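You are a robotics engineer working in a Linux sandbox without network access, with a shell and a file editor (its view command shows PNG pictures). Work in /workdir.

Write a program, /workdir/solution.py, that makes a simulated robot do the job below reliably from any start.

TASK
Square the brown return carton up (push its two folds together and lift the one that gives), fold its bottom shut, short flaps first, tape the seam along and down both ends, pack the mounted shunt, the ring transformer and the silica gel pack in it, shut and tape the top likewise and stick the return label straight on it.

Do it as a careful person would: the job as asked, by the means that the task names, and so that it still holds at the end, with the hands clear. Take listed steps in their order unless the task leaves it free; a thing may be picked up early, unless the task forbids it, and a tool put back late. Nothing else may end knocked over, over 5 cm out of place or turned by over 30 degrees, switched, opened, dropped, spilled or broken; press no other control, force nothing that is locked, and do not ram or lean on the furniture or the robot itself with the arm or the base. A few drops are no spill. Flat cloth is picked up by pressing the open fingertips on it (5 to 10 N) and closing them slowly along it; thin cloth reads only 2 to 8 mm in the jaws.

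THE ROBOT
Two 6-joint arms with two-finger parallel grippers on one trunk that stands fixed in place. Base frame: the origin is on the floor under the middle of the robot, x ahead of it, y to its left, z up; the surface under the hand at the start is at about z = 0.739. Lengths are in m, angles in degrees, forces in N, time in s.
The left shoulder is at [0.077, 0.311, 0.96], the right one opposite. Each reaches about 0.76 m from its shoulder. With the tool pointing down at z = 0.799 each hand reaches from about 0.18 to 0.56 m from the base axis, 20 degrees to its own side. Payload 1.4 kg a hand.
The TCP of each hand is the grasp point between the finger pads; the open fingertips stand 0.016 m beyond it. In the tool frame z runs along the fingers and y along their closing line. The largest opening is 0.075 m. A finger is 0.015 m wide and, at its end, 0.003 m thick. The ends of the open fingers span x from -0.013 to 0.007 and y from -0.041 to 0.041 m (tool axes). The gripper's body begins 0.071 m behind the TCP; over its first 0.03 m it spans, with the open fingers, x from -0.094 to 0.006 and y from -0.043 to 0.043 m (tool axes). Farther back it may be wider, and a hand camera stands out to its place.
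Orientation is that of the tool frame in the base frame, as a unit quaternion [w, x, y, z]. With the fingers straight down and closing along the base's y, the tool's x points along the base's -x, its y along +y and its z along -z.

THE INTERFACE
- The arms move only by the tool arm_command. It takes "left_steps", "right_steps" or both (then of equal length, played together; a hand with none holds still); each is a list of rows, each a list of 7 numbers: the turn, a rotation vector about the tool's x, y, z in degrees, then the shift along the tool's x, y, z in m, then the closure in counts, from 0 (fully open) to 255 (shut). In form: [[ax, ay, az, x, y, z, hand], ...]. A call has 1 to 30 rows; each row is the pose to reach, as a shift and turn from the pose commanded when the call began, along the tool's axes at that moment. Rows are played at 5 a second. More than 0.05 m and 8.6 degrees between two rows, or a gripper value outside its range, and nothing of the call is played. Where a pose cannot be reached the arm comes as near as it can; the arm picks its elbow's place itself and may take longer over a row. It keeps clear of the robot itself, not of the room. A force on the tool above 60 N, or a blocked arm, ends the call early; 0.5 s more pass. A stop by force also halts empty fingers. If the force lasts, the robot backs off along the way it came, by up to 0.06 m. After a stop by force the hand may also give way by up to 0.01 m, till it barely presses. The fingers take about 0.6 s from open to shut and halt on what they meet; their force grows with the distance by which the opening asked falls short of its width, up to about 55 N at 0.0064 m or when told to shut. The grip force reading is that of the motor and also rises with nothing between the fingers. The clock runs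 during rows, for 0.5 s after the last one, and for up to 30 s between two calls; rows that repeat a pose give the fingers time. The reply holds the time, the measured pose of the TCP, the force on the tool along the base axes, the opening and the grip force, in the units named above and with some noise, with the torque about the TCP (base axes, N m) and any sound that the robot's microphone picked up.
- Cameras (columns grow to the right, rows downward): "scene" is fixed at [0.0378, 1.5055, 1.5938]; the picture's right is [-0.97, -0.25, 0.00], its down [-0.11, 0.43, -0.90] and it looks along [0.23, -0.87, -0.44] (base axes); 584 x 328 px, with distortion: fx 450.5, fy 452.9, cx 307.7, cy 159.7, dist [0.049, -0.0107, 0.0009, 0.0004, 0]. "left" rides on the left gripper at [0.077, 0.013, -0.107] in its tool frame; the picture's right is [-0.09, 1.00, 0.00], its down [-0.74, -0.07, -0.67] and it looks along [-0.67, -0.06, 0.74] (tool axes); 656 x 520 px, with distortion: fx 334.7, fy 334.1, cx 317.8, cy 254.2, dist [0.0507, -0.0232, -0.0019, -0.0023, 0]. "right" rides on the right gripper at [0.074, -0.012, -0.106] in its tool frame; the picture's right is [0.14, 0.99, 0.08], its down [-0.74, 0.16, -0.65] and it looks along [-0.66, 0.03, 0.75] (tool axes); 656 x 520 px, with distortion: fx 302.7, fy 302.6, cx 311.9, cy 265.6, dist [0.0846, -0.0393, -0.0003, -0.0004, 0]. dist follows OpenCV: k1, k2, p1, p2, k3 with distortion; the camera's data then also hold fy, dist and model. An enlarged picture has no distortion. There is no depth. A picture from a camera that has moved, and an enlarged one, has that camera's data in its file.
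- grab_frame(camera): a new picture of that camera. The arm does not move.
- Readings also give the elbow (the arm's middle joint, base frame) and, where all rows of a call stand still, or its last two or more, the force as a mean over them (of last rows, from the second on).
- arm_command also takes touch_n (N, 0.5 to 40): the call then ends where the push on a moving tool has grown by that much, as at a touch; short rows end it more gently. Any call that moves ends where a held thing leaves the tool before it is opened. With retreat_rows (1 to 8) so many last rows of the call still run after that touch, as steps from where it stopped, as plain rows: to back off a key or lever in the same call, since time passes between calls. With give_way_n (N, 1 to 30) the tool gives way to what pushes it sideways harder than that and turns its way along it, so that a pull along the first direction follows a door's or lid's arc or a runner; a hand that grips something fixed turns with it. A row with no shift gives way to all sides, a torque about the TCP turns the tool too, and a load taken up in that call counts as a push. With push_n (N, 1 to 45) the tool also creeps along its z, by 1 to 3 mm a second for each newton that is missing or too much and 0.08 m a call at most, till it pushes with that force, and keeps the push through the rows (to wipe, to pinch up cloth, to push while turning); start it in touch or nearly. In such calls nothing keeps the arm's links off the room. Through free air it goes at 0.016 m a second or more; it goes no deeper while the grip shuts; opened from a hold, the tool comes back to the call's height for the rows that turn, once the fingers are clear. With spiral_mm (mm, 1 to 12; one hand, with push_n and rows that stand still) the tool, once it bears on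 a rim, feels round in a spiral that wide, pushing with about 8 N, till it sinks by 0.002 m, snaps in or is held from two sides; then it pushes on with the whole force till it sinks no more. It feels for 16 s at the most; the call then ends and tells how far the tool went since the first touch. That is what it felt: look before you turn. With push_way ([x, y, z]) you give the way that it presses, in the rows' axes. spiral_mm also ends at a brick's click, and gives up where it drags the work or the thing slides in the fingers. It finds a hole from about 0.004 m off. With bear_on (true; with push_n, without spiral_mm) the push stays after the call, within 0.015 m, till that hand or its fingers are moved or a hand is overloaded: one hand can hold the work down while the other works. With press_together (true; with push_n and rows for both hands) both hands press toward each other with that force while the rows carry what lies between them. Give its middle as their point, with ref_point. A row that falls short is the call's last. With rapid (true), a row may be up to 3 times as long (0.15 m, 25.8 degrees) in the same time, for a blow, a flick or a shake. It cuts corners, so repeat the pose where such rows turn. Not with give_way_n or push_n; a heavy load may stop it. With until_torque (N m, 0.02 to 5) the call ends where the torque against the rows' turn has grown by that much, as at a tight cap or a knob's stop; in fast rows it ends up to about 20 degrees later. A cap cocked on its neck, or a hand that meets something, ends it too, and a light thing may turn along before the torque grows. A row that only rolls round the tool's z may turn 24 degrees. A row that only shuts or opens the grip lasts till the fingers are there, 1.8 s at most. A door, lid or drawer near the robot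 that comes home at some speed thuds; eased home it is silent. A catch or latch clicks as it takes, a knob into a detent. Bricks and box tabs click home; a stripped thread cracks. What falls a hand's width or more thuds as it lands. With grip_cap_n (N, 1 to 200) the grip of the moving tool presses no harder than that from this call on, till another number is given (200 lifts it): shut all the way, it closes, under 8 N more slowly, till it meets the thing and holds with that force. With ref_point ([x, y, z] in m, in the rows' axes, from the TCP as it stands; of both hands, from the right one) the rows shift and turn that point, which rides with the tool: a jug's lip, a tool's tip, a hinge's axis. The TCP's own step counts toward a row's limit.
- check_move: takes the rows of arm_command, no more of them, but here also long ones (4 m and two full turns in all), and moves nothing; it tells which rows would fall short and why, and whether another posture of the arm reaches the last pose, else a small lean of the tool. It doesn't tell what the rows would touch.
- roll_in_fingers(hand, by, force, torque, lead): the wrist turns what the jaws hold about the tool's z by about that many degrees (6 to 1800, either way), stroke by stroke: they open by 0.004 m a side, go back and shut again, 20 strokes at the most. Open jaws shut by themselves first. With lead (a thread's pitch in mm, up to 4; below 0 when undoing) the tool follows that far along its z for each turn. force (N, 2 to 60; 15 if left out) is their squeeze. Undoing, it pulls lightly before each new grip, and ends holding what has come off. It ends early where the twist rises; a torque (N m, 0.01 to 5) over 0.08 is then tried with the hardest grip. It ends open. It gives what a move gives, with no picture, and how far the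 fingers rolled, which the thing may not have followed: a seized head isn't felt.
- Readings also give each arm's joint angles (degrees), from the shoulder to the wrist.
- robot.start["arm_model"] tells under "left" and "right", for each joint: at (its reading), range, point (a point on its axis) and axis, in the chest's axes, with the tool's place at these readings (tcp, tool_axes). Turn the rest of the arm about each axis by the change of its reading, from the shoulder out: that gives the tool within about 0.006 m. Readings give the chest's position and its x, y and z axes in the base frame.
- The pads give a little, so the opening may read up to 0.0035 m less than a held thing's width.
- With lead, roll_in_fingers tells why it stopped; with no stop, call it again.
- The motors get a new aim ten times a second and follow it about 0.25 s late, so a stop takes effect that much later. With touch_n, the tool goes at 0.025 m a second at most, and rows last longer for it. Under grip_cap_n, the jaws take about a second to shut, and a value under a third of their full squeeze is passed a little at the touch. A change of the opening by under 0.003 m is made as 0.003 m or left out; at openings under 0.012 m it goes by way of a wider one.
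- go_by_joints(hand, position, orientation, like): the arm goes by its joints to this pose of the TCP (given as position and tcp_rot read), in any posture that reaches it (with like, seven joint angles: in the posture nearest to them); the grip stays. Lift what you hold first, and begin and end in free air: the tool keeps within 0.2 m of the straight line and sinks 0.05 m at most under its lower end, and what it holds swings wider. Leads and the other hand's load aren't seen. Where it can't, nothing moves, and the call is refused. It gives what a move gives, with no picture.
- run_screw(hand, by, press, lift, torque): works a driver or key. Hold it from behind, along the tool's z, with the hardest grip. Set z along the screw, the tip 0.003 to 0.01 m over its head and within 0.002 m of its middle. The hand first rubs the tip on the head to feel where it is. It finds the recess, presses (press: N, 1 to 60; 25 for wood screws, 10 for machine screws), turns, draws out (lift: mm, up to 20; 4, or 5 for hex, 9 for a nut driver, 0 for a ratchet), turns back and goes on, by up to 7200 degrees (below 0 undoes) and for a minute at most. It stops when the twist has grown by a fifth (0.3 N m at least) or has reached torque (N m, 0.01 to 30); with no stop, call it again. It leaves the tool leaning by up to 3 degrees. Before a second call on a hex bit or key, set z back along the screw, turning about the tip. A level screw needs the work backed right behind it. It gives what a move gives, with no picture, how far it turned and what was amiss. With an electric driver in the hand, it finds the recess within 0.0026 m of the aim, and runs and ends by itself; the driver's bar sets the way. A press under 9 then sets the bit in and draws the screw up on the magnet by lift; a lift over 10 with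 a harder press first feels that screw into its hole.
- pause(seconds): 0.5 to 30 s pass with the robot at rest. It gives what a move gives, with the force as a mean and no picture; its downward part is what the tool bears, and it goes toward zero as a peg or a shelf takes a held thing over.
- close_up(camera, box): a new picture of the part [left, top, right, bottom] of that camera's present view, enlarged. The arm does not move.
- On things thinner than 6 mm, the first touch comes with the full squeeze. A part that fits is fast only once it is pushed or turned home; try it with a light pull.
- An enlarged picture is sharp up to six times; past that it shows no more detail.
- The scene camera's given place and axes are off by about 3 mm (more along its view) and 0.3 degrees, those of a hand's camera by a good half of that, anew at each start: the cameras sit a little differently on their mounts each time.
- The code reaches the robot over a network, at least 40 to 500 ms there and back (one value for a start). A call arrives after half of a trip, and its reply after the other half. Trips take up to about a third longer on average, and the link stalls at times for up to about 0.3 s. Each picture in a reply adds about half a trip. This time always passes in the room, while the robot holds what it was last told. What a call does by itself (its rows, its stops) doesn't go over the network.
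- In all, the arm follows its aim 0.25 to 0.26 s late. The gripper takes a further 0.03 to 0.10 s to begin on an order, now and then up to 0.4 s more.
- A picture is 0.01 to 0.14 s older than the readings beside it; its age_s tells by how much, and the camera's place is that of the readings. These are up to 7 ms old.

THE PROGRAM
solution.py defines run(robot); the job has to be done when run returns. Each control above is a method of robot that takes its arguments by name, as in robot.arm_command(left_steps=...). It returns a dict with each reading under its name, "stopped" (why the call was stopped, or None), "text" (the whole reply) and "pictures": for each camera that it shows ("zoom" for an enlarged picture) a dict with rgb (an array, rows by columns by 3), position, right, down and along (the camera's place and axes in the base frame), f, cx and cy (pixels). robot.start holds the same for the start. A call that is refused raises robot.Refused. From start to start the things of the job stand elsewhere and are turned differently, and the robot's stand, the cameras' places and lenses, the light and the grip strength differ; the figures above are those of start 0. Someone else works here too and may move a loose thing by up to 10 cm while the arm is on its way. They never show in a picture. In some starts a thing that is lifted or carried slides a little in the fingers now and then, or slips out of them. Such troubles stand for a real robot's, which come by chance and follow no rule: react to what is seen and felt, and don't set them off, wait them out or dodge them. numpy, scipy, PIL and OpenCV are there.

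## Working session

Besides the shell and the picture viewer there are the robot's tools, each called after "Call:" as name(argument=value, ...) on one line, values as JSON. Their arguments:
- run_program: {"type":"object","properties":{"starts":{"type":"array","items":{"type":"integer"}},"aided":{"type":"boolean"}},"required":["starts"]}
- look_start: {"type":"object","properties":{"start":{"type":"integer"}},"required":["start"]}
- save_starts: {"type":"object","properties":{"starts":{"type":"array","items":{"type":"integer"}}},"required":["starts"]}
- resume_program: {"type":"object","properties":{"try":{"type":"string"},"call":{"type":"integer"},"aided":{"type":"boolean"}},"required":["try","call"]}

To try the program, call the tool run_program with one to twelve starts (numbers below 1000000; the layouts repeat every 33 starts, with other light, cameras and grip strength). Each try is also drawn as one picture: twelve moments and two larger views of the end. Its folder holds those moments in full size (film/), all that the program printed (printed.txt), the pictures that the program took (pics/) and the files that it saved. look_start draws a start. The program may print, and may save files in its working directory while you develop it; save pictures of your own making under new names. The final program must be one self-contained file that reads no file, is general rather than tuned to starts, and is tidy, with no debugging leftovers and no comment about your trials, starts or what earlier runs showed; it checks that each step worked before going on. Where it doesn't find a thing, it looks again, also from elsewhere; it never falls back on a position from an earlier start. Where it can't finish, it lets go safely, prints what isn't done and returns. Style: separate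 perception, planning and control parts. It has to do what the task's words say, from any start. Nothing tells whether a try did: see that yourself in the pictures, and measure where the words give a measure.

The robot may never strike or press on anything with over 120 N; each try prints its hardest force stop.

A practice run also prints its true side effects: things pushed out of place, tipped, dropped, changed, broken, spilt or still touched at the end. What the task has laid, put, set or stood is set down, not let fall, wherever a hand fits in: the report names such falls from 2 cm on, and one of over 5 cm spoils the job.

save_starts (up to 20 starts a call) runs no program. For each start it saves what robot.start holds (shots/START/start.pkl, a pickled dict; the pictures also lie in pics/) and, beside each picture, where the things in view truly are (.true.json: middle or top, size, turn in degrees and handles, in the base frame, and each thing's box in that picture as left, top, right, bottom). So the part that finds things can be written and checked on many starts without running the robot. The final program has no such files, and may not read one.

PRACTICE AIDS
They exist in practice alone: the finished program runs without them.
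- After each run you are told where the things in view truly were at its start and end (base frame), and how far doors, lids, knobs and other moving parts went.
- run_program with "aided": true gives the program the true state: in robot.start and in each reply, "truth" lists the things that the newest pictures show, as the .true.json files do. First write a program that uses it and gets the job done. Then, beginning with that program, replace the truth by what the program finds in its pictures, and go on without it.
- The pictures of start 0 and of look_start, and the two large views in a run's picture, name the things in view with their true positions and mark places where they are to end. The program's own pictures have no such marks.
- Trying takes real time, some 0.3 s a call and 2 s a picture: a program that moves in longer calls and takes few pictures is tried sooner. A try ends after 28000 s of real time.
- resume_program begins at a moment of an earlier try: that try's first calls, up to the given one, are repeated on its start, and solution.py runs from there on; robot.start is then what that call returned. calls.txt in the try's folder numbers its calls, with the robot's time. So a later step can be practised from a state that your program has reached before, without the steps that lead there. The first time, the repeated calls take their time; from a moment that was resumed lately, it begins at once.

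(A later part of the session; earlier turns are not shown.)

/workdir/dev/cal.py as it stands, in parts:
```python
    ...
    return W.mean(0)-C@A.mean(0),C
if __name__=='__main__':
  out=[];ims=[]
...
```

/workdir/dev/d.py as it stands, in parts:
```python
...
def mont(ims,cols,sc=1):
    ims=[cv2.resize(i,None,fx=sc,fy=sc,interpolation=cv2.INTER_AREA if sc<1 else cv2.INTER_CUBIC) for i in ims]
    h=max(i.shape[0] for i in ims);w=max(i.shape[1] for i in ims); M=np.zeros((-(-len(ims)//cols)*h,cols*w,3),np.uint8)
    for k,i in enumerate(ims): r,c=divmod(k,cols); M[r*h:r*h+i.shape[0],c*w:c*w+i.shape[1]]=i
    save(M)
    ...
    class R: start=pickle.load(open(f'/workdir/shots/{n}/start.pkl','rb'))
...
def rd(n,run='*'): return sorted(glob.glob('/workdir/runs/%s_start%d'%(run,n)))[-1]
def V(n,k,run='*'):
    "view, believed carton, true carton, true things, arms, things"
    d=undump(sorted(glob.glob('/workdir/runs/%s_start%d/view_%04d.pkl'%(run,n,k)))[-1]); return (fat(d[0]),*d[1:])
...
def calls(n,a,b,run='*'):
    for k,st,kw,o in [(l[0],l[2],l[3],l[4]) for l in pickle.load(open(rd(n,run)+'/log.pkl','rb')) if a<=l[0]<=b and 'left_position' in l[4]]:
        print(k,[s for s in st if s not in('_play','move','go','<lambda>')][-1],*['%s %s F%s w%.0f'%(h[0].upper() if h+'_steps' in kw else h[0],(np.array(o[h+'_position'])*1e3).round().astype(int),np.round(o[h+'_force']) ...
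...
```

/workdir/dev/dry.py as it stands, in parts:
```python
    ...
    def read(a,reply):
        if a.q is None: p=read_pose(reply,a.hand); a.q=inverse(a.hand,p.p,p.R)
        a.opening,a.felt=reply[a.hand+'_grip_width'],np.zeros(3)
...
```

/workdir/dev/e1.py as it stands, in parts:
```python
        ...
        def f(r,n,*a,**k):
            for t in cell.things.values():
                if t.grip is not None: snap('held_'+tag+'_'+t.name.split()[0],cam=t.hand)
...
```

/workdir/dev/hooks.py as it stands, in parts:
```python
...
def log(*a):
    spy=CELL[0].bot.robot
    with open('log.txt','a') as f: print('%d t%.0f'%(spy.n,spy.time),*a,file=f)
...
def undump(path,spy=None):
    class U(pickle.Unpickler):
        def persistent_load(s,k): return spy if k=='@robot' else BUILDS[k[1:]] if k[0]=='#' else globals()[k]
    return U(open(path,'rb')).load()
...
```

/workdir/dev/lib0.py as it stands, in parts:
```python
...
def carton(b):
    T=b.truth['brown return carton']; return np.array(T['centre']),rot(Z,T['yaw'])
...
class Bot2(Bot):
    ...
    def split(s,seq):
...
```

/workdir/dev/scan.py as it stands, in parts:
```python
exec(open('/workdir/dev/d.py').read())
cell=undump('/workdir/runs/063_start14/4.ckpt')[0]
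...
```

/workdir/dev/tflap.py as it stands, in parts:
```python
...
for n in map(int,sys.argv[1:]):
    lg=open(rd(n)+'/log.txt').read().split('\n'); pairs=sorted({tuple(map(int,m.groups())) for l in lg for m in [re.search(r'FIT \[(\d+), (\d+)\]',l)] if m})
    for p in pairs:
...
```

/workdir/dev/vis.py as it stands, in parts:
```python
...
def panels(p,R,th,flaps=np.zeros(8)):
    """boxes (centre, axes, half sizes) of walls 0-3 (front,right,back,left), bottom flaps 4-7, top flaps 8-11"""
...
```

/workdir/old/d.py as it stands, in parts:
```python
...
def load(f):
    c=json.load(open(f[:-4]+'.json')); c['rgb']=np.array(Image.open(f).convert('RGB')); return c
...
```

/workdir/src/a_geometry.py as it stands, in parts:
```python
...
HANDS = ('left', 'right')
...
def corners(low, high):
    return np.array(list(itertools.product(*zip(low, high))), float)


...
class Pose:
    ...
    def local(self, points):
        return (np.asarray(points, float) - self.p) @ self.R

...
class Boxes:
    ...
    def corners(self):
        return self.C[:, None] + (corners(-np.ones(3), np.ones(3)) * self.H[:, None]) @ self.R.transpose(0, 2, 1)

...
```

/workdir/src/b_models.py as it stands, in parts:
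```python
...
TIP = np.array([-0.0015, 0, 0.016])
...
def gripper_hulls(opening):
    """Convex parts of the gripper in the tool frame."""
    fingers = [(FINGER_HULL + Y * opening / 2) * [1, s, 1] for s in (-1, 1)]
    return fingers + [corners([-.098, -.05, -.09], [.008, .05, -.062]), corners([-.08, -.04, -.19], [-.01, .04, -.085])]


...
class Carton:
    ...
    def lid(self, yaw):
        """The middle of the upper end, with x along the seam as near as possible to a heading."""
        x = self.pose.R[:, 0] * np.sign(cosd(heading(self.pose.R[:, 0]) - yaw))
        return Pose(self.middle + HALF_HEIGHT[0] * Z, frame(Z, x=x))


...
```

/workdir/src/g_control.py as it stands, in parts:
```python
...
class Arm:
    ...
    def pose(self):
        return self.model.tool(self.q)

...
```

View /workdir/dev/m.png

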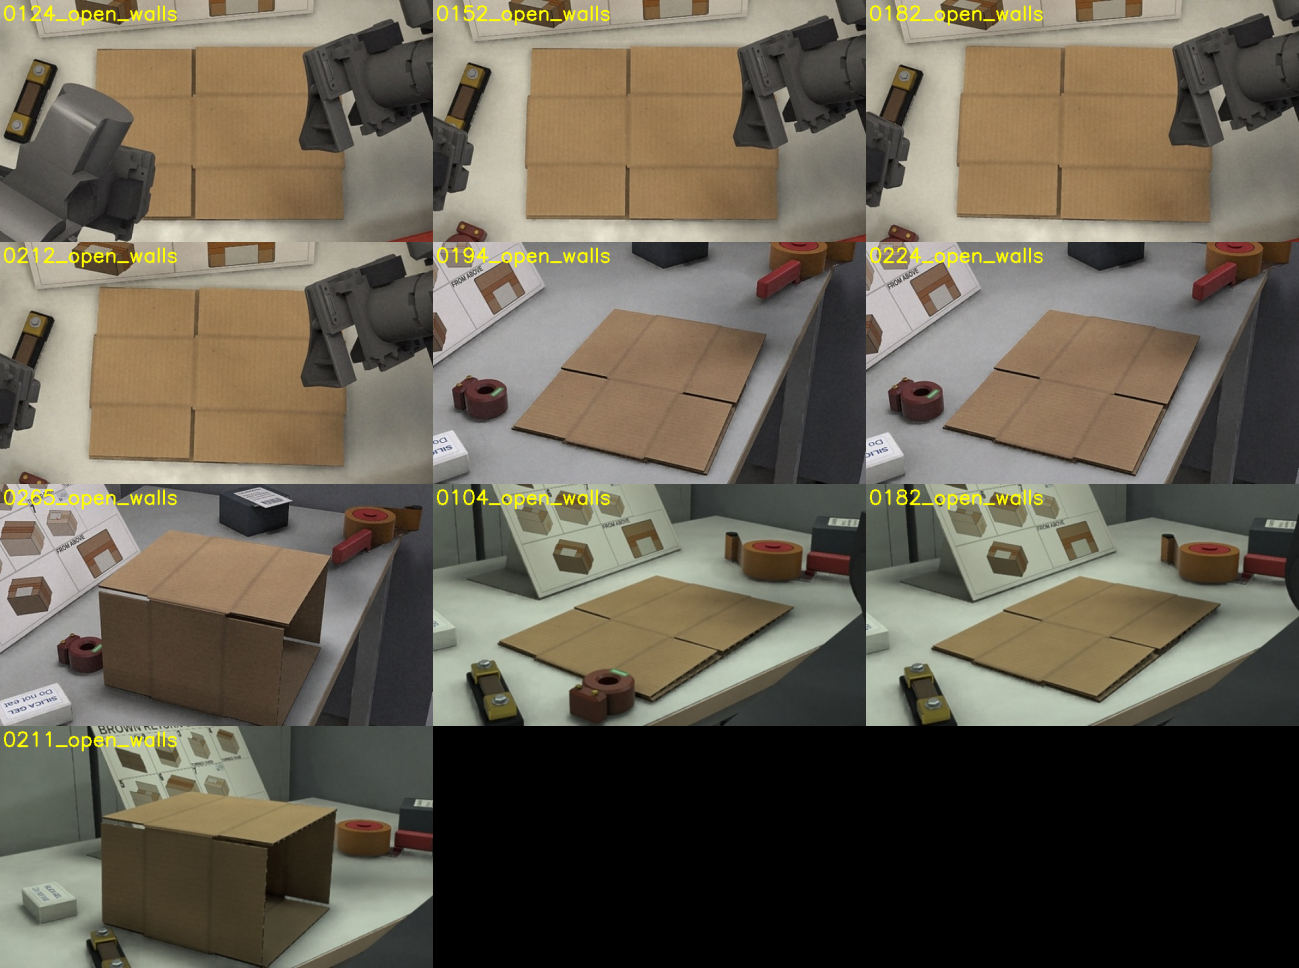

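```bash
cd /workdir && cat > dev/lg.py <<'E'
# lg.py start step [maxlines]: condensed log of one step
import sys,glob,re
def show(n,k,mx=40):
    L=open(sorted(glob.glob('/workdir/runs/*_start%s'%n))[-1]+'/log.txt').read().split('\n'); on=False; out=[]
    for l in L:
        if '=====' in l: on=int(l.split()[3])==k; continue
        if not on or not l: continue
        w=l.split(None,2); t=re.sub(r'\s+',' ',w[2]).replace('[ ','[')
        if t.startswith('push'):
            m=re.match(r'push (\w)\w+ (\S+) r (\S+) F (\S+) \[(\S+) (\S+)',t); s='%s/r%s/F%.0f/d%d,%d'%(m[2],m[3],float(m[4]),float(m[5]),float(m[6]))
            if ' push' in out[-1]: out[-1]+=' '+s
            else: out.append(w[0]+' push'+m[1]+' '+s)
        elif t.startswith('FIT') and not ('-f' in sys.argv): pass
        elif t.startswith(('SNAP','>bend')) and not ('-s' in sys.argv): pass
        else: out.append(w[0]+' '+t[:130])
    print('--',n,k); print('\n'.join(out[:mx]))
for a in sys.argv[1:]:
    if a[0]!='-': p=a.split(':'); show(p[0],*map(int,p[1:]))
E
python3 dev/lg.py 0:2:34 14:2:22 3:2:24
```

```text
-- 0 2
123 PLAN stand the carton up [12. 39. inf] ['right']
123 >carry_by_flap right
130 GRIP right 0.0027
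139 CARTON [0.438 0.013 0.87 ] yaw -100 up 0 op 79 fl [3 0 0 2 0 0 -1 0]
139 PLAN turn the carton [14. 134. 23.] ['right']
139 >carry_by_flap right
145 GRIP right 0.0027
154 CARTON [0.424 0.001 0.87 ] yaw -90 up 0 op 78 fl [4 1 -1 1 0 0 -1 0]
154 PAIR plan_short_flap [24. 149. 22.] [33. 129. -1.] gap 40
159 GRIP left 0.0027
163 pushr 6/r52/F4/d-1,-2 26/r66/F6/d-1,-2 39/r64/F5/d-1,-2 45/r63/F6/d0,-1 50/r62/F7/d0,-1 55/r62/F9/d0,-1 58/r61/F10/d0,-1 62/r61/F12/d-1,-2 70/r60/F14/d0,-3 75/r59/F15/d3,-2 79/r58/F16/d4,-2
183 CARTON [0.426 0.006 0.87 ] yaw -91 up 0 op 86 fl [5 42 -3 2 0 0 -1 0]
183 PAIR plan_short_flap [30. 150. 14.] [21. 129. -3.] gap 31
188 GRIP left 0.0027
191 pushr 52/r64/F4/d-1,0 62/r63/F5/d-2,-1 65/r62/F6/d-2,0 66/r62/F8/d-2,-1 67/r62/F10/d-2,-1 111/r66/F12/d-4,-4 162/r62/F8/d-1,3
207 CARTON [0.427 0.002 0.87 ] yaw -93 up 0 op 88 fl [4 93 -2 2 0 0 -1 0]
207 PAIR plan_short_flap [16. 129. -5.] [31. 153. 45.] gap 82
212 GRIP right 0.0027
216 pushl 2/r52/F4/d-1,0 4/r50/F6/d-1,0 6/r49/F8/d-2,0 7/r48/F10/d-2,1 8/r47/F12/d-2,1 9/r45/F14/d-3,1 11/r44/F16/d-3,2
232 CARTON [0.428 -0.002 0.87 ] yaw -93 up 0 op 88 fl [4 93 -2 3 0 0 -1 0]
232 PAIR plan_short_flap [17. 129. -5.] [31. 153. 45.] gap 82
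237 GRIP right 0.0027
240 pushl 0/r48/F4/d-1,0 2/r51/F7/d-1,1 3/r49/F9/d-1,1 5/r48/F11/d-2,1 6/r47/F13/d-2,2 7/r46/F15/d-2,2 8/r45/F16/d-2,2
256 CARTON [0.427 -0.007 0.87 ] yaw -92 up 0 op 88 fl [5 93 -3 4 0 0 -1 0]
256 >let_go
261 CARTON [0.427 -0.007 0.87 ] yaw -92 up 0 op 88 fl [5 93 -2 3 0 0 -1 0]
261 PAIR plan_short_flap [21. 129. -6.] [28. 152. 45.] gap 82
266 GRIP right 0.0027
269 pushl 1/r49/F4/d-1,0 3/r52/F7/d-1,0 4/r50/F9/d-1,1 6/r49/F11/d-1,1 7/r48/F13/d-2,2 8/r46/F15/d-2,2 11/r37/F16/d-2,2
285 CARTON [0.429 -0.01 0.87 ] yaw -92 up 0 op 88 fl [4 93 -2 3 0 0 -1 0]
285 PAIR plan_short_flap [21. 129. -5.] [29. 153. 45.] gap 82
290 GRIP right 0.0027
293 pushl -0/r50/F4/d-1,0 2/r52/F7/d-1,1 3/r51/F9/d-1,1 5/r50/F11/d-2,2 6/r45/F13/d-2,2 7/r45/F15/d-2,2 8/r43/F16/d-3,2
309 CARTON [0.429 -0.013 0.87 ] yaw -91 up 0 op 88 fl [5 93 -3 4 0 0 -1 0]
-- 14 2
147 PLAN stand the carton up [15. 51. inf] ['right']
147 >carry_by_flap right
153 GRIP right 0.0027
162 CARTON [0.435 0.014 0.87 ] yaw -90 up 0 op 76 fl [4 0 -2 1 0 0 -2 0]
162 PAIR plan_short_flap [18. 150. 21.] [39. 129. -3.] gap 33
167 GRIP left 0.0025
171 pushr 5/r53/F4/d0,-1 7/r45/F6/d0,0 37/r66/F8/d-7,-10 52/r60/F6/d-4,-2 57/r57/F6/d-1,2 67/r55/F8/d-2,2 92/r56/F9/d-3,-2 111/r67/F8/d-2,-1 129/r64/F8/d-1,0 138/r61/F7/d0,1 148/r58/F8/d1,3
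191 CARTON [0.44 0.027 0.87 ] yaw -91 up 0 op 88 fl [3 97 -2 1 0 0 -2 0]
191 PLAN turn the carton [15. 131. 45.] ['right']
191 >carry_by_flap right
197 GRIP right 0.0025
206 CARTON [0.427 0.002 0.87 ] yaw -90 up 0 op 89 fl [4 95 -3 2 0 0 -2 0]
206 PAIR plan_short_flap [22. 129. -4.] [30. 150. 46.] gap 73
211 GRIP right 0.0025
215 pushl 1/r51/F4/d1,-2 2/r51/F7/d0,-1 4/r50/F9/d0,-1 5/r47/F11/d-1,-1 7/r42/F13/d-1,0 9/r39/F15/d-1,0 9/r37/F16/d-1,0
231 CARTON [0.428 -0.001 0.87 ] yaw -90 up 0 op 88 fl [3 92 -3 3 0 0 -2 0]
231 PAIR plan_short_flap [21. 129. -4.] [30. 150. 45.] gap 73
236 GRIP right 0.0025
239 pushl 3/r50/F4/d1,-1 5/r48/F6/d1,0 7/r44/F8/d0,0 8/r43/F10/d0,0 10/r39/F12/d0,0 12/r35/F14/d0,0 15/r30/F16/d0,1
255 CARTON [0.431 -0.004 0.87 ] yaw -90 up 0 op 88 fl [3 93 -3 3 0 0 -2 0]
255 PAIR plan_short_flap [20. 129. -4.] [30. 150. 46.] gap 69
260 GRIP right 0.0025
-- 3 2
166 PLAN stand the carton up [23. 54. inf] ['right']
166 >carry_by_flap right
172 GRIP right 0.0026
181 CARTON [0.436 0.021 0.873] yaw -90 up 0 op 75 fl [4 1 -2 0 0 1 -1 0]
181 PAIR plan_short_flap [19. 149. 20.] [31. 129. -3.] gap 49
186 GRIP left 0.0026
190 pushr 14/r61/F4/d-1,-1 27/r57/F5/d-1,-2 34/r55/F5/d0,0 39/r54/F7/d1,0 43/r54/F8/d2,1 51/r53/F10/d2,0 53/r52/F11/d3,1 56/r52/F13/d5,0 58/r52/F15/d6,0 61/r51/F16/d7,0
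209 CARTON [0.441 0.035 0.873] yaw -90 up 0 op 83 fl [5 29 -3 -1 0 1 -1 0]
209 PLAN turn the carton [28. 137. 45.] ['right']
209 >carry_by_flap right
215 GRIP right 0.0026
224 CARTON [0.412 0.002 0.873] yaw -92 up 0 op 84 fl [4 29 -3 0 0 1 -1 0]
224 PAIR plan_short_flap [22. 151. 10.] [19. 129. -1.] gap 11
229 GRIP left 0.0026
233 pushr 42/r60/F4/d-1,-1 52/r59/F5/d-1,-1 58/r58/F6/d-1,0 60/r58/F7/d-1,0 67/r59/F9/d-1,-1 71/r58/F10/d-1,0 74/r57/F12/d-2,0 77/r56/F14/d-1,0 79/r56/F16/d0,0 82/r53/F16/d0,1
252 CARTON [0.417 0.006 0.873] yaw -92 up 0 op 87 fl [4 42 -3 0 0 1 -1 0]
252 PAIR plan_short_flap [21. 150. 10.] [26. 129. -4.] gap 30
257 GRIP left 0.0026
260 pushr 19/r82/F4/d0,0 66/r111/F10/d-11,-31 86/r86/F6/d-6,-13 92/r83/F5/d-6,-9 94/r84/F7/d-6,-8 96/r86/F9/d-7,-8 98/r86/F10/d-6,-8 99/r86/F12/d-6,-7 102/r86/F15/d-6,-7 104/r86/F16/d-6,-7
279 CARTON [0.411 -0.016 0.873] yaw -94 up 0 op 80 fl [4 30 -4 0 0 1 -1 0]
279 PAIR plan_short_flap [20. 149. 7.] [17. 129. 1.] gap 8
284 GRIP left 0.0026
287 pushr 44/r58/F4/d0,0 53/r57/F5/d-1,0 59/r56/F6/d0,0 74/r56/F7/d0,0 82/r55/F7/d0,0 89/r53/F9/d2,0 89/r51/F10/d2,1 129/r66/F12/d0,1 143/r60/F9/d1,5 145/r59/F10/d1,5
306 CARTON [0.415 -0.012 0.873] yaw -95 up 0 op 88 fl [4 112 -3 0 0 1 -1 0]
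```

```bash
cd /workdir && cat > dev/o.py <<'E'
# o.py start call [call...]: both grippers against the last believed carton, three orthographic views in the lid frame
exec(open('/workdir/dev/d.py').read())
def state(n,k):
    d=rd(n); cell=undump(sorted(glob.glob('/workdir/runs/*_start%d/*.ckpt'%n))[-1])[0]; L=pickle.load(open(d+'/log.pkl','rb'))
    o=[l[4] for l in L if l[0]<=k and 'left_position' in l[4]][-1]
    for h in HANDS: cell.bot[h].read(o)
    v=V(n,max(int(f[-8:-4]) for f in glob.glob(d+'/view_*') if int(f[-8:-4])<=k)); cell.carton=v[1]; cell.things=v[5]; return cell
def ortho(cell,F,sc=1100,t=''):
    ims=[]
    for a,b in((0,2),(1,2),(0,1)):
        im=np.full((400,440,3),255,np.uint8); P=lambda p:np.int32((F.local(p)[:,[a,b]]*[sc,-sc]+[220,240 if b==2 else 200]))
        for c in cell.carton.panels.corners(): cv2.polylines(im,[cv2.convexHull(P(c))],True,(150,100,30),1)
        for h,col in zip(HANDS,((0,0,255),(255,0,0))):
            for H in gripper_hulls(cell.bot[h].opening): cv2.polylines(im,[cv2.convexHull(P(cell.bot[h].pose(H)))],True,col,1)
            cv2.circle(im,tuple(map(int,P(cell.bot[h].pose([[.085,0,-.12]]))[0])),int(.015*sc),col,1)
        cv2.putText(im,'%s %s%s'%(t,'xyz'[a],'xyz'[b]),(4,20),0,.6,(0,0,0),1); ims.append(im)
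    return ims
if __name__=='__main__':
    ims=[]; n=int(sys.argv[1])
    for a in sys.argv[2:]:
        if ':' in a: n,a=a.split(':'); n=int(n)
        cell=state(n,int(a)); F=cell.carton.lid(-60); ims+=ortho(cell,F,t='%d:%s'%(n,a))
        for h in HANDS: P=cell.bot[h].pose; print(a,h,'tip',(F.local(P(TIP))*1e3).round(),'z',(P.R[:,2]@F.R).round(2),'x',(P.R[:,0]@F.R).round(2),'q',cell.bot[h].q.round())
    mont(ims,3)
E
python3 dev/o.py 0 217 170; grep -A3 "PAIR plan_short" runs/063_start{30,14}/log.txt | grep PAIR | cut -c1-150
```

```text
217 left tip [-113.  -15.   44.] z [ 0.74 -0.   -0.67] x [-0.67  0.02 -0.74] q [ 12.  19.  88.  63.  42. -79.]
217 right tip [ 68. -74.  47.] z [-0.77 -0.05 -0.64] x [ 0.64 -0.04 -0.77] q [ 22.   5. 107.  45.  42. -52.]
170 left tip [-53. -72.  45.] z [ 0.64 -0.05 -0.76] x [-0.76  0.   -0.65] q [ 28.  10.  97.  54.  53. -58.]
170 right tip [59. -6. 27.] z [-0.58  0.1  -0.81] x [ 0.79 -0.17 -0.59] q [ 25.  19.  88.  50.  60. -44.]
runs/063_start30/log.txt:158 t397 PAIR plan_short_flap [ 31. 149.  13.] [ 27. 129.  -4.] gap 60
runs/063_start30/log.txt:204 t488 PAIR plan_short_flap [ 24. 129.  -4.] [ 26. 154.  46.] gap 81
runs/063_start14/log.txt:152 t381 PAIR plan_short_flap [ 15. 150.  12.] [ 37. 129.  -3.] gap 33
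runs/063_start14/log.txt:182 t433 PAIR plan_short_flap [ 15. 129.  -2.] [ 35. 151.  46.] gap 68
```

View /workdir/dev/m.png

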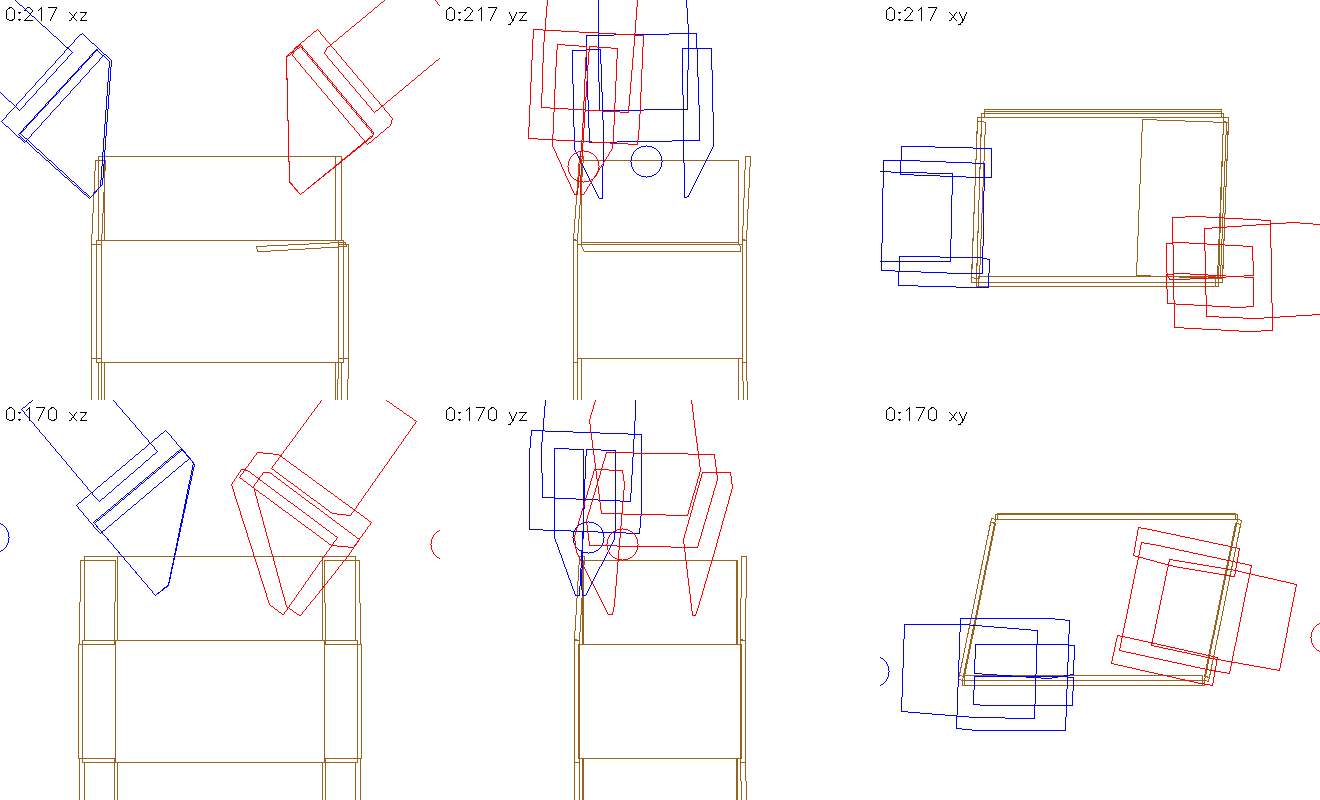

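```bash
cd /workdir && python3 dev/lg.py 0:3 14:3:12 21:3:14 9:3:12 0:4:60 0:5 0:6 0:7:16 | cut -c1-260
```

```text
-- 0 3
438 PLAN turn the carton [16. 119. 46.] ['left']
438 >carry_by_flap left
444 GRIP left 0.0027
453 CARTON [0.467 -0.044 0.87 ] yaw -28 up 0 op 88 fl [0 94 -1 90 0 0 -1 0]
453 PAIR plan_long_flap [36. 127. 18.] [22. 111. 14.] gap 82
461 pushl 8/r52/F4/d0,1 14/r49/F6/d0,1 23/r54/F7/d-1,1 46/r55/F8/d0,1 67/r51/F8/d0,1 87/r47/F7/d0,0
475 CARTON [0.467 -0.043 0.87 ] yaw -28 up 0 op 87 fl [1 94 49 89 0 0 -1 0]
475 PAIR plan_long_flap [21. 96. 12.] [25. 137. 25.] gap 33
483 pushr 13/r57/F4/d0,0 17/r50/F6/d3,4 18/r47/F7/d3,5 21/r44/F9/d3,5 22/r40/F11/d3,5 25/r37/F13/d3,4 29/r34/F15/d2,3 33/r28/F16/d3,3
499 CARTON [0.461 -0.055 0.87 ] yaw -28 up 0 op 87 fl [8 91 48 86 0 0 -1 0]
499 PAIR plan_long_flap [24. 99. 12.] [31. 144. 27.] gap 44
507 pushr 16/r52/F4/d1,1 25/r51/F6/d0,1 38/r47/F7/d0,0 55/r43/F8/d0,1 69/r41/F8/d1,1 88/r38/F8/d1,1
521 CARTON [0.459 -0.057 0.87 ] yaw -28 up 0 op 88 fl [53 92 46 87 0 0 -1 0]
-- 14 3
311 PLAN turn the carton [39. 111. 47.] ['left']
311 >carry_by_flap left
317 GRIP left 0.0025
326 CARTON [0.465 -0.04 0.87 ] yaw -28 up 0 op 88 fl [-1 92 -1 92 0 0 -2 0]
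326 PAIR plan_long_flap [22. 121. 18.] [21. 60. 14.] gap 81
336 pushl 10/r57/F4/d0,1 15/r57/F6/d1,-1 23/r56/F7/d0,-1 41/r54/F8/d1,-1 59/r51/F8/d1,-1 78/r46/F8/d0,-1 84/r45/F8/d0,-2 86/r44/F9/d0,-1 86/r44/F10/d0,-2
353 CARTON [0.468 -0.039 0.87 ] yaw -28 up 0 op 87 fl [0 91 53 90 0 0 -2 0]
353 PAIR plan_long_flap [16. 92. 12.] [34. 139. 26.] gap 34
361 pushr 15/r57/F4/d-1,0 20/r59/F5/d4,6 21/r58/F7/d4,7 23/r58/F8/d4,8 24/r59/F11/d5,9 27/r61/F13/d4,9 29/r59/F14/d5,10 30/r59/F16/d5,10
377 CARTON [0.435 -0.101 0.87 ] yaw -28 up 0 op 87 fl [0 91 53 85 0 0 -2 0]
377 PLAN turn the carton [21. 144. 46.] ['right']
377 >carry_by_flap right
-- 21 3
379 PLAN turn the carton [39. 114. 47.] ['left']
379 >carry_by_flap left
385 GRIP left 0.0026
394 CARTON [0.465 -0.039 0.877] yaw -28 up 0 op 88 fl [1 92 -2 87 0 1 -2 0]
394 PAIR plan_long_flap [56. 140. 12.] [21. 64. 15.] gap 82
402 pushl 8/r58/F4/d-1,0 14/r57/F6/d-1,0 22/r57/F7/d1,-1 51/r71/F8/d1,2 82/r67/F7/d1,3 87/r59/F5/d2,1
416 CARTON [0.471 -0.038 0.877] yaw -28 up 0 op 88 fl [1 90 52 86 0 1 -2 0]
416 PAIR plan_long_flap [14. 90. 12.] [32. 140. 26.] gap 52
424 pushr 17/r57/F4/d-1,0 22/r59/F5/d2,5 24/r59/F6/d3,6 25/r57/F8/d3,7 27/r58/F10/d3,8 28/r57/F12/d4,9 31/r59/F14/d3,10 32/r59/F16/d3,10
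440 CARTON [0.459 -0.085 0.877] yaw -28 up 0 op 92 fl [20 88 59 56 0 1 -2 0]
440 PLAN turn the carton [14. 115. 33.] ['left']
440 >carry_by_flap left
444 FAIL approach the carton has moved
444 FAIL pinch the carton has moved
-- 9 3
511 PLAN turn the carton [35. 109. 47.] ['left']
511 >carry_by_flap left
517 GRIP left 0.0026
526 CARTON [0.469 -0.042 0.875] yaw -28 up 0 op 88 fl [0 97 -2 89 0 1 -1 0]
526 PAIR plan_long_flap [35. 123. 16.] [23. 63. 14.] gap 87
534 pushl 6/r50/F4/d-2,0 12/r49/F6/d-2,-1 14/r47/F7/d-1,-1 22/r51/F9/d-1,-1 46/r50/F10/d1,0 72/r44/F10/d0,-1 86/r39/F8/d-1,-2
549 CARTON [0.468 -0.042 0.875] yaw -28 up 0 op 88 fl [0 97 51 88 0 1 -1 0]
549 PAIR plan_long_flap [17. 93. 12.] [33. 142. 26.] gap 39
557 pushr 19/r58/F4/d-2,-1 24/r58/F4/d2,6 26/r58/F6/d4,9 27/r58/F8/d3,9 28/r57/F10/d3,9 30/r55/F12/d4,9 31/r55/F14/d3,9 32/r54/F16/d3,9
573 FAIL see_carton the carton was not found
573 >let_go
578 CARTON [0.426 -0.121 0.875] yaw -30 up 0 op 88 fl [7 97 51 87 0 1 -1 0]
-- 0 4
522 PARK tape gun [0.475 -0.399] -98
522 >pick tape gun
525 GLANCE tape gun [525] [0.467 -0.404] -4 m 0.97 v 0.81 s 1.00 ERR [2. -5.] 0.6
530 GRIP right 0.0218
535 >put tape gun
536 >set_down tape gun
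541 >pick tape gun
544 GLANCE tape gun [544] [0.474 -0.398] -98 m 0.76 v 0.65 s 1.00 ERR [-0. -2.] 0.7
546 GRIP right 0.0218
551 >hold_shut
551 PLAN hold the flaps down [31. 133. inf] []
561 PAIR plan_steady [21. 109. 13.] [23. 38. inf] gap 21
563 roll (-0.133, -0.057, 0) [-133. 1. -60.] [0. -0.3 0.2]
564 roll (-0.125, -0.057, 0) [-122. 2. -61.] [4.8 -0.7 -0.5]
565 roll (-0.125, -0.057, 0) [-121. 2. -61.] [5.8 -1. -1. ]
566 roll (-0.125, -0.057, 0) [-120. 2. -61.] [7.2 -0.3 -0.3]
567 NOTE heard rip
568 NOTE heard rip
569 roll (-0.125, -0.014, 0) [-116. -1. -7.] [8.3 -1.4 1.7]
570 roll (-0.126, -0.014, 0) [-124. -2. -8.] [0.1 -0.3 0.5]
571 roll (-0.132, 0.018, 0) [-129. 2. 18.] [-0. -0.1 0.7]
572 roll (-0.1, 0.016, 0) [-100. -0. 15.] [-0.1 -0.3 -0. ]
573 NOTE heard rip
573 roll (-0.1, 0.011, 0) [-102. -1. 12.] [-0.1 -0.1 -5.3]
574 NOTE heard rip
574 roll (-0.04, 0.011, 0) [-50. -1. 12.] [0.5 -0.2 -6.3]
578 NOTE heard rip
579 NOTE heard rip, rip, rip, rip, rip
580 roll (0.06, 0.011, 20) [59. 0. 11.] [-0.1 -0.6 -6.6]
581 NOTE heard rip
581 roll (0.098, 0.011, 20) [96. 3. 11.] [-0.2 -1.5 -7. ]
581 >steady
588 roll (0.098, 0.012, 20) [96. 1. 13.] [-0.2 -2.1 -1.5]
589 roll (0.11, 0.022, 48) [112. -2. 25.] [-2.2 -2.5 -2.1]
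590 roll (0.136, 0.018, 48) [138. -2. 20.] [-0.1 -0.1 0.4]
592 roll (0.132, -0.016, 48) [133. -1. -14.] [-1.7 -1.4 -0.5]
593 NOTE heard rip
593 roll (0.125, -0.016, 48) [121. 2. -12.] [-5.2 -0.3 -1.4]
594 NOTE heard rip
595 roll (0.125, -0.057, 48) [122. 0. -56.] [-5. -0.6 -1. ]
597 NOTE heard snap
597 roll (0.125, -0.057, 41) [121. 1. -56.] [-7.6 -2.8 -3. ]
598 roll (0.125, -0.057, 36) [129. -3. -59.] [-1.4 -1.3 -1.6]
599 roll (0.15, -0.05, 40) [149. 3. -59.] [0.4 1. 1.4]
604 PARK tape gun [0.475 -0.399] -98
604 >put tape gun
606 >set_down tape gun
615 CARTON [0.457 -0.058 0.87 ] yaw -29 up 0 op 88 fl [87 90 86 90 0 0 -1 0]
617 TAPED 1.0
617 TAPED None
617 TAPED 0.9166666666666666
-- 0 5
618 >tip_over
618 PAIR plan_tip_over [18. 104. 11.] [20. 53. 12.] gap 38
639 CARTON [0.493 -0.085 0.858] yaw -29 up None op 90 fl [87 90 86 90 10 9 -1 2]
640 PLAN stand the carton up [14. 29. inf] ['right']
640 >carry_by_flap right
647 GRIP right 0.0027
657 CARTON [0.437 -0.006 0.802] yaw 66 up 1 op 87 fl [87 90 86 90 4 3 1 1]
657 PLAN turn the carton [24. 130. 42.] ['right']
657 >carry_by_flap right
663 GRIP right 0.0027
672 CARTON [0.429 -0.002 0.802] yaw 53 up 1 op 88 fl [87 90 86 90 1 3 1 1]
-- 0 6
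673 PARK mounted shunt [0.568 0.244] 97
673 >pick mounted shunt
676 GLANCE mounted shunt [676] [0.655 0.191] 91 m 0.83 v 0.67 s 1.03 ERR [2. -7.] -0.3
681 GRIP left 0.0357
686 >put mounted shunt
687 >set_down mounted shunt
692 >pick mounted shunt
695 GLANCE mounted shunt [695] [0.568 0.241] 96 m 0.90 v 1.00 s 1.00 ERR [-1. 2.] -0.5
700 GRIP left 0.0357
705 PACK [-15. 40.24 5.592] z [-0.174 0.304 -0.937] tilt 18 beside 1000 gaps [59. 23. 20. 21. 11. 7. 2.] m 18
710 >set_down mounted shunt
719 CARTON [0.429 -0. 0.802] yaw 54 up 1 op 87 fl [87 90 86 90 2 4 0 1]
-- 0 7
720 >pull ring transformer
720 PLAN reach the ring transformer [31. 32. inf] []
725 FIND ring transformer [725] [0.335 0.314] -14 m 0.85 v 1.00 s 0.95 ERR [-4. 4.] -0.3
725 >pull ring transformer
725 PLAN reach the ring transformer [30. 32. inf] []
728 NOTE heard thud, thud
730 FIND ring transformer [730] None
730 FIND ring transformer [] None
732 FIND ring transformer [732] None
732 FIND ring transformer [732] None
734 FIND ring transformer [734] None
734 FIND ring transformer [732, 734] None
736 FIND ring transformer [736] None
736 FIND ring transformer [734, 736] None
738 FIND ring transformer [738] None
738 FIND ring transformer [736, 738] None
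```

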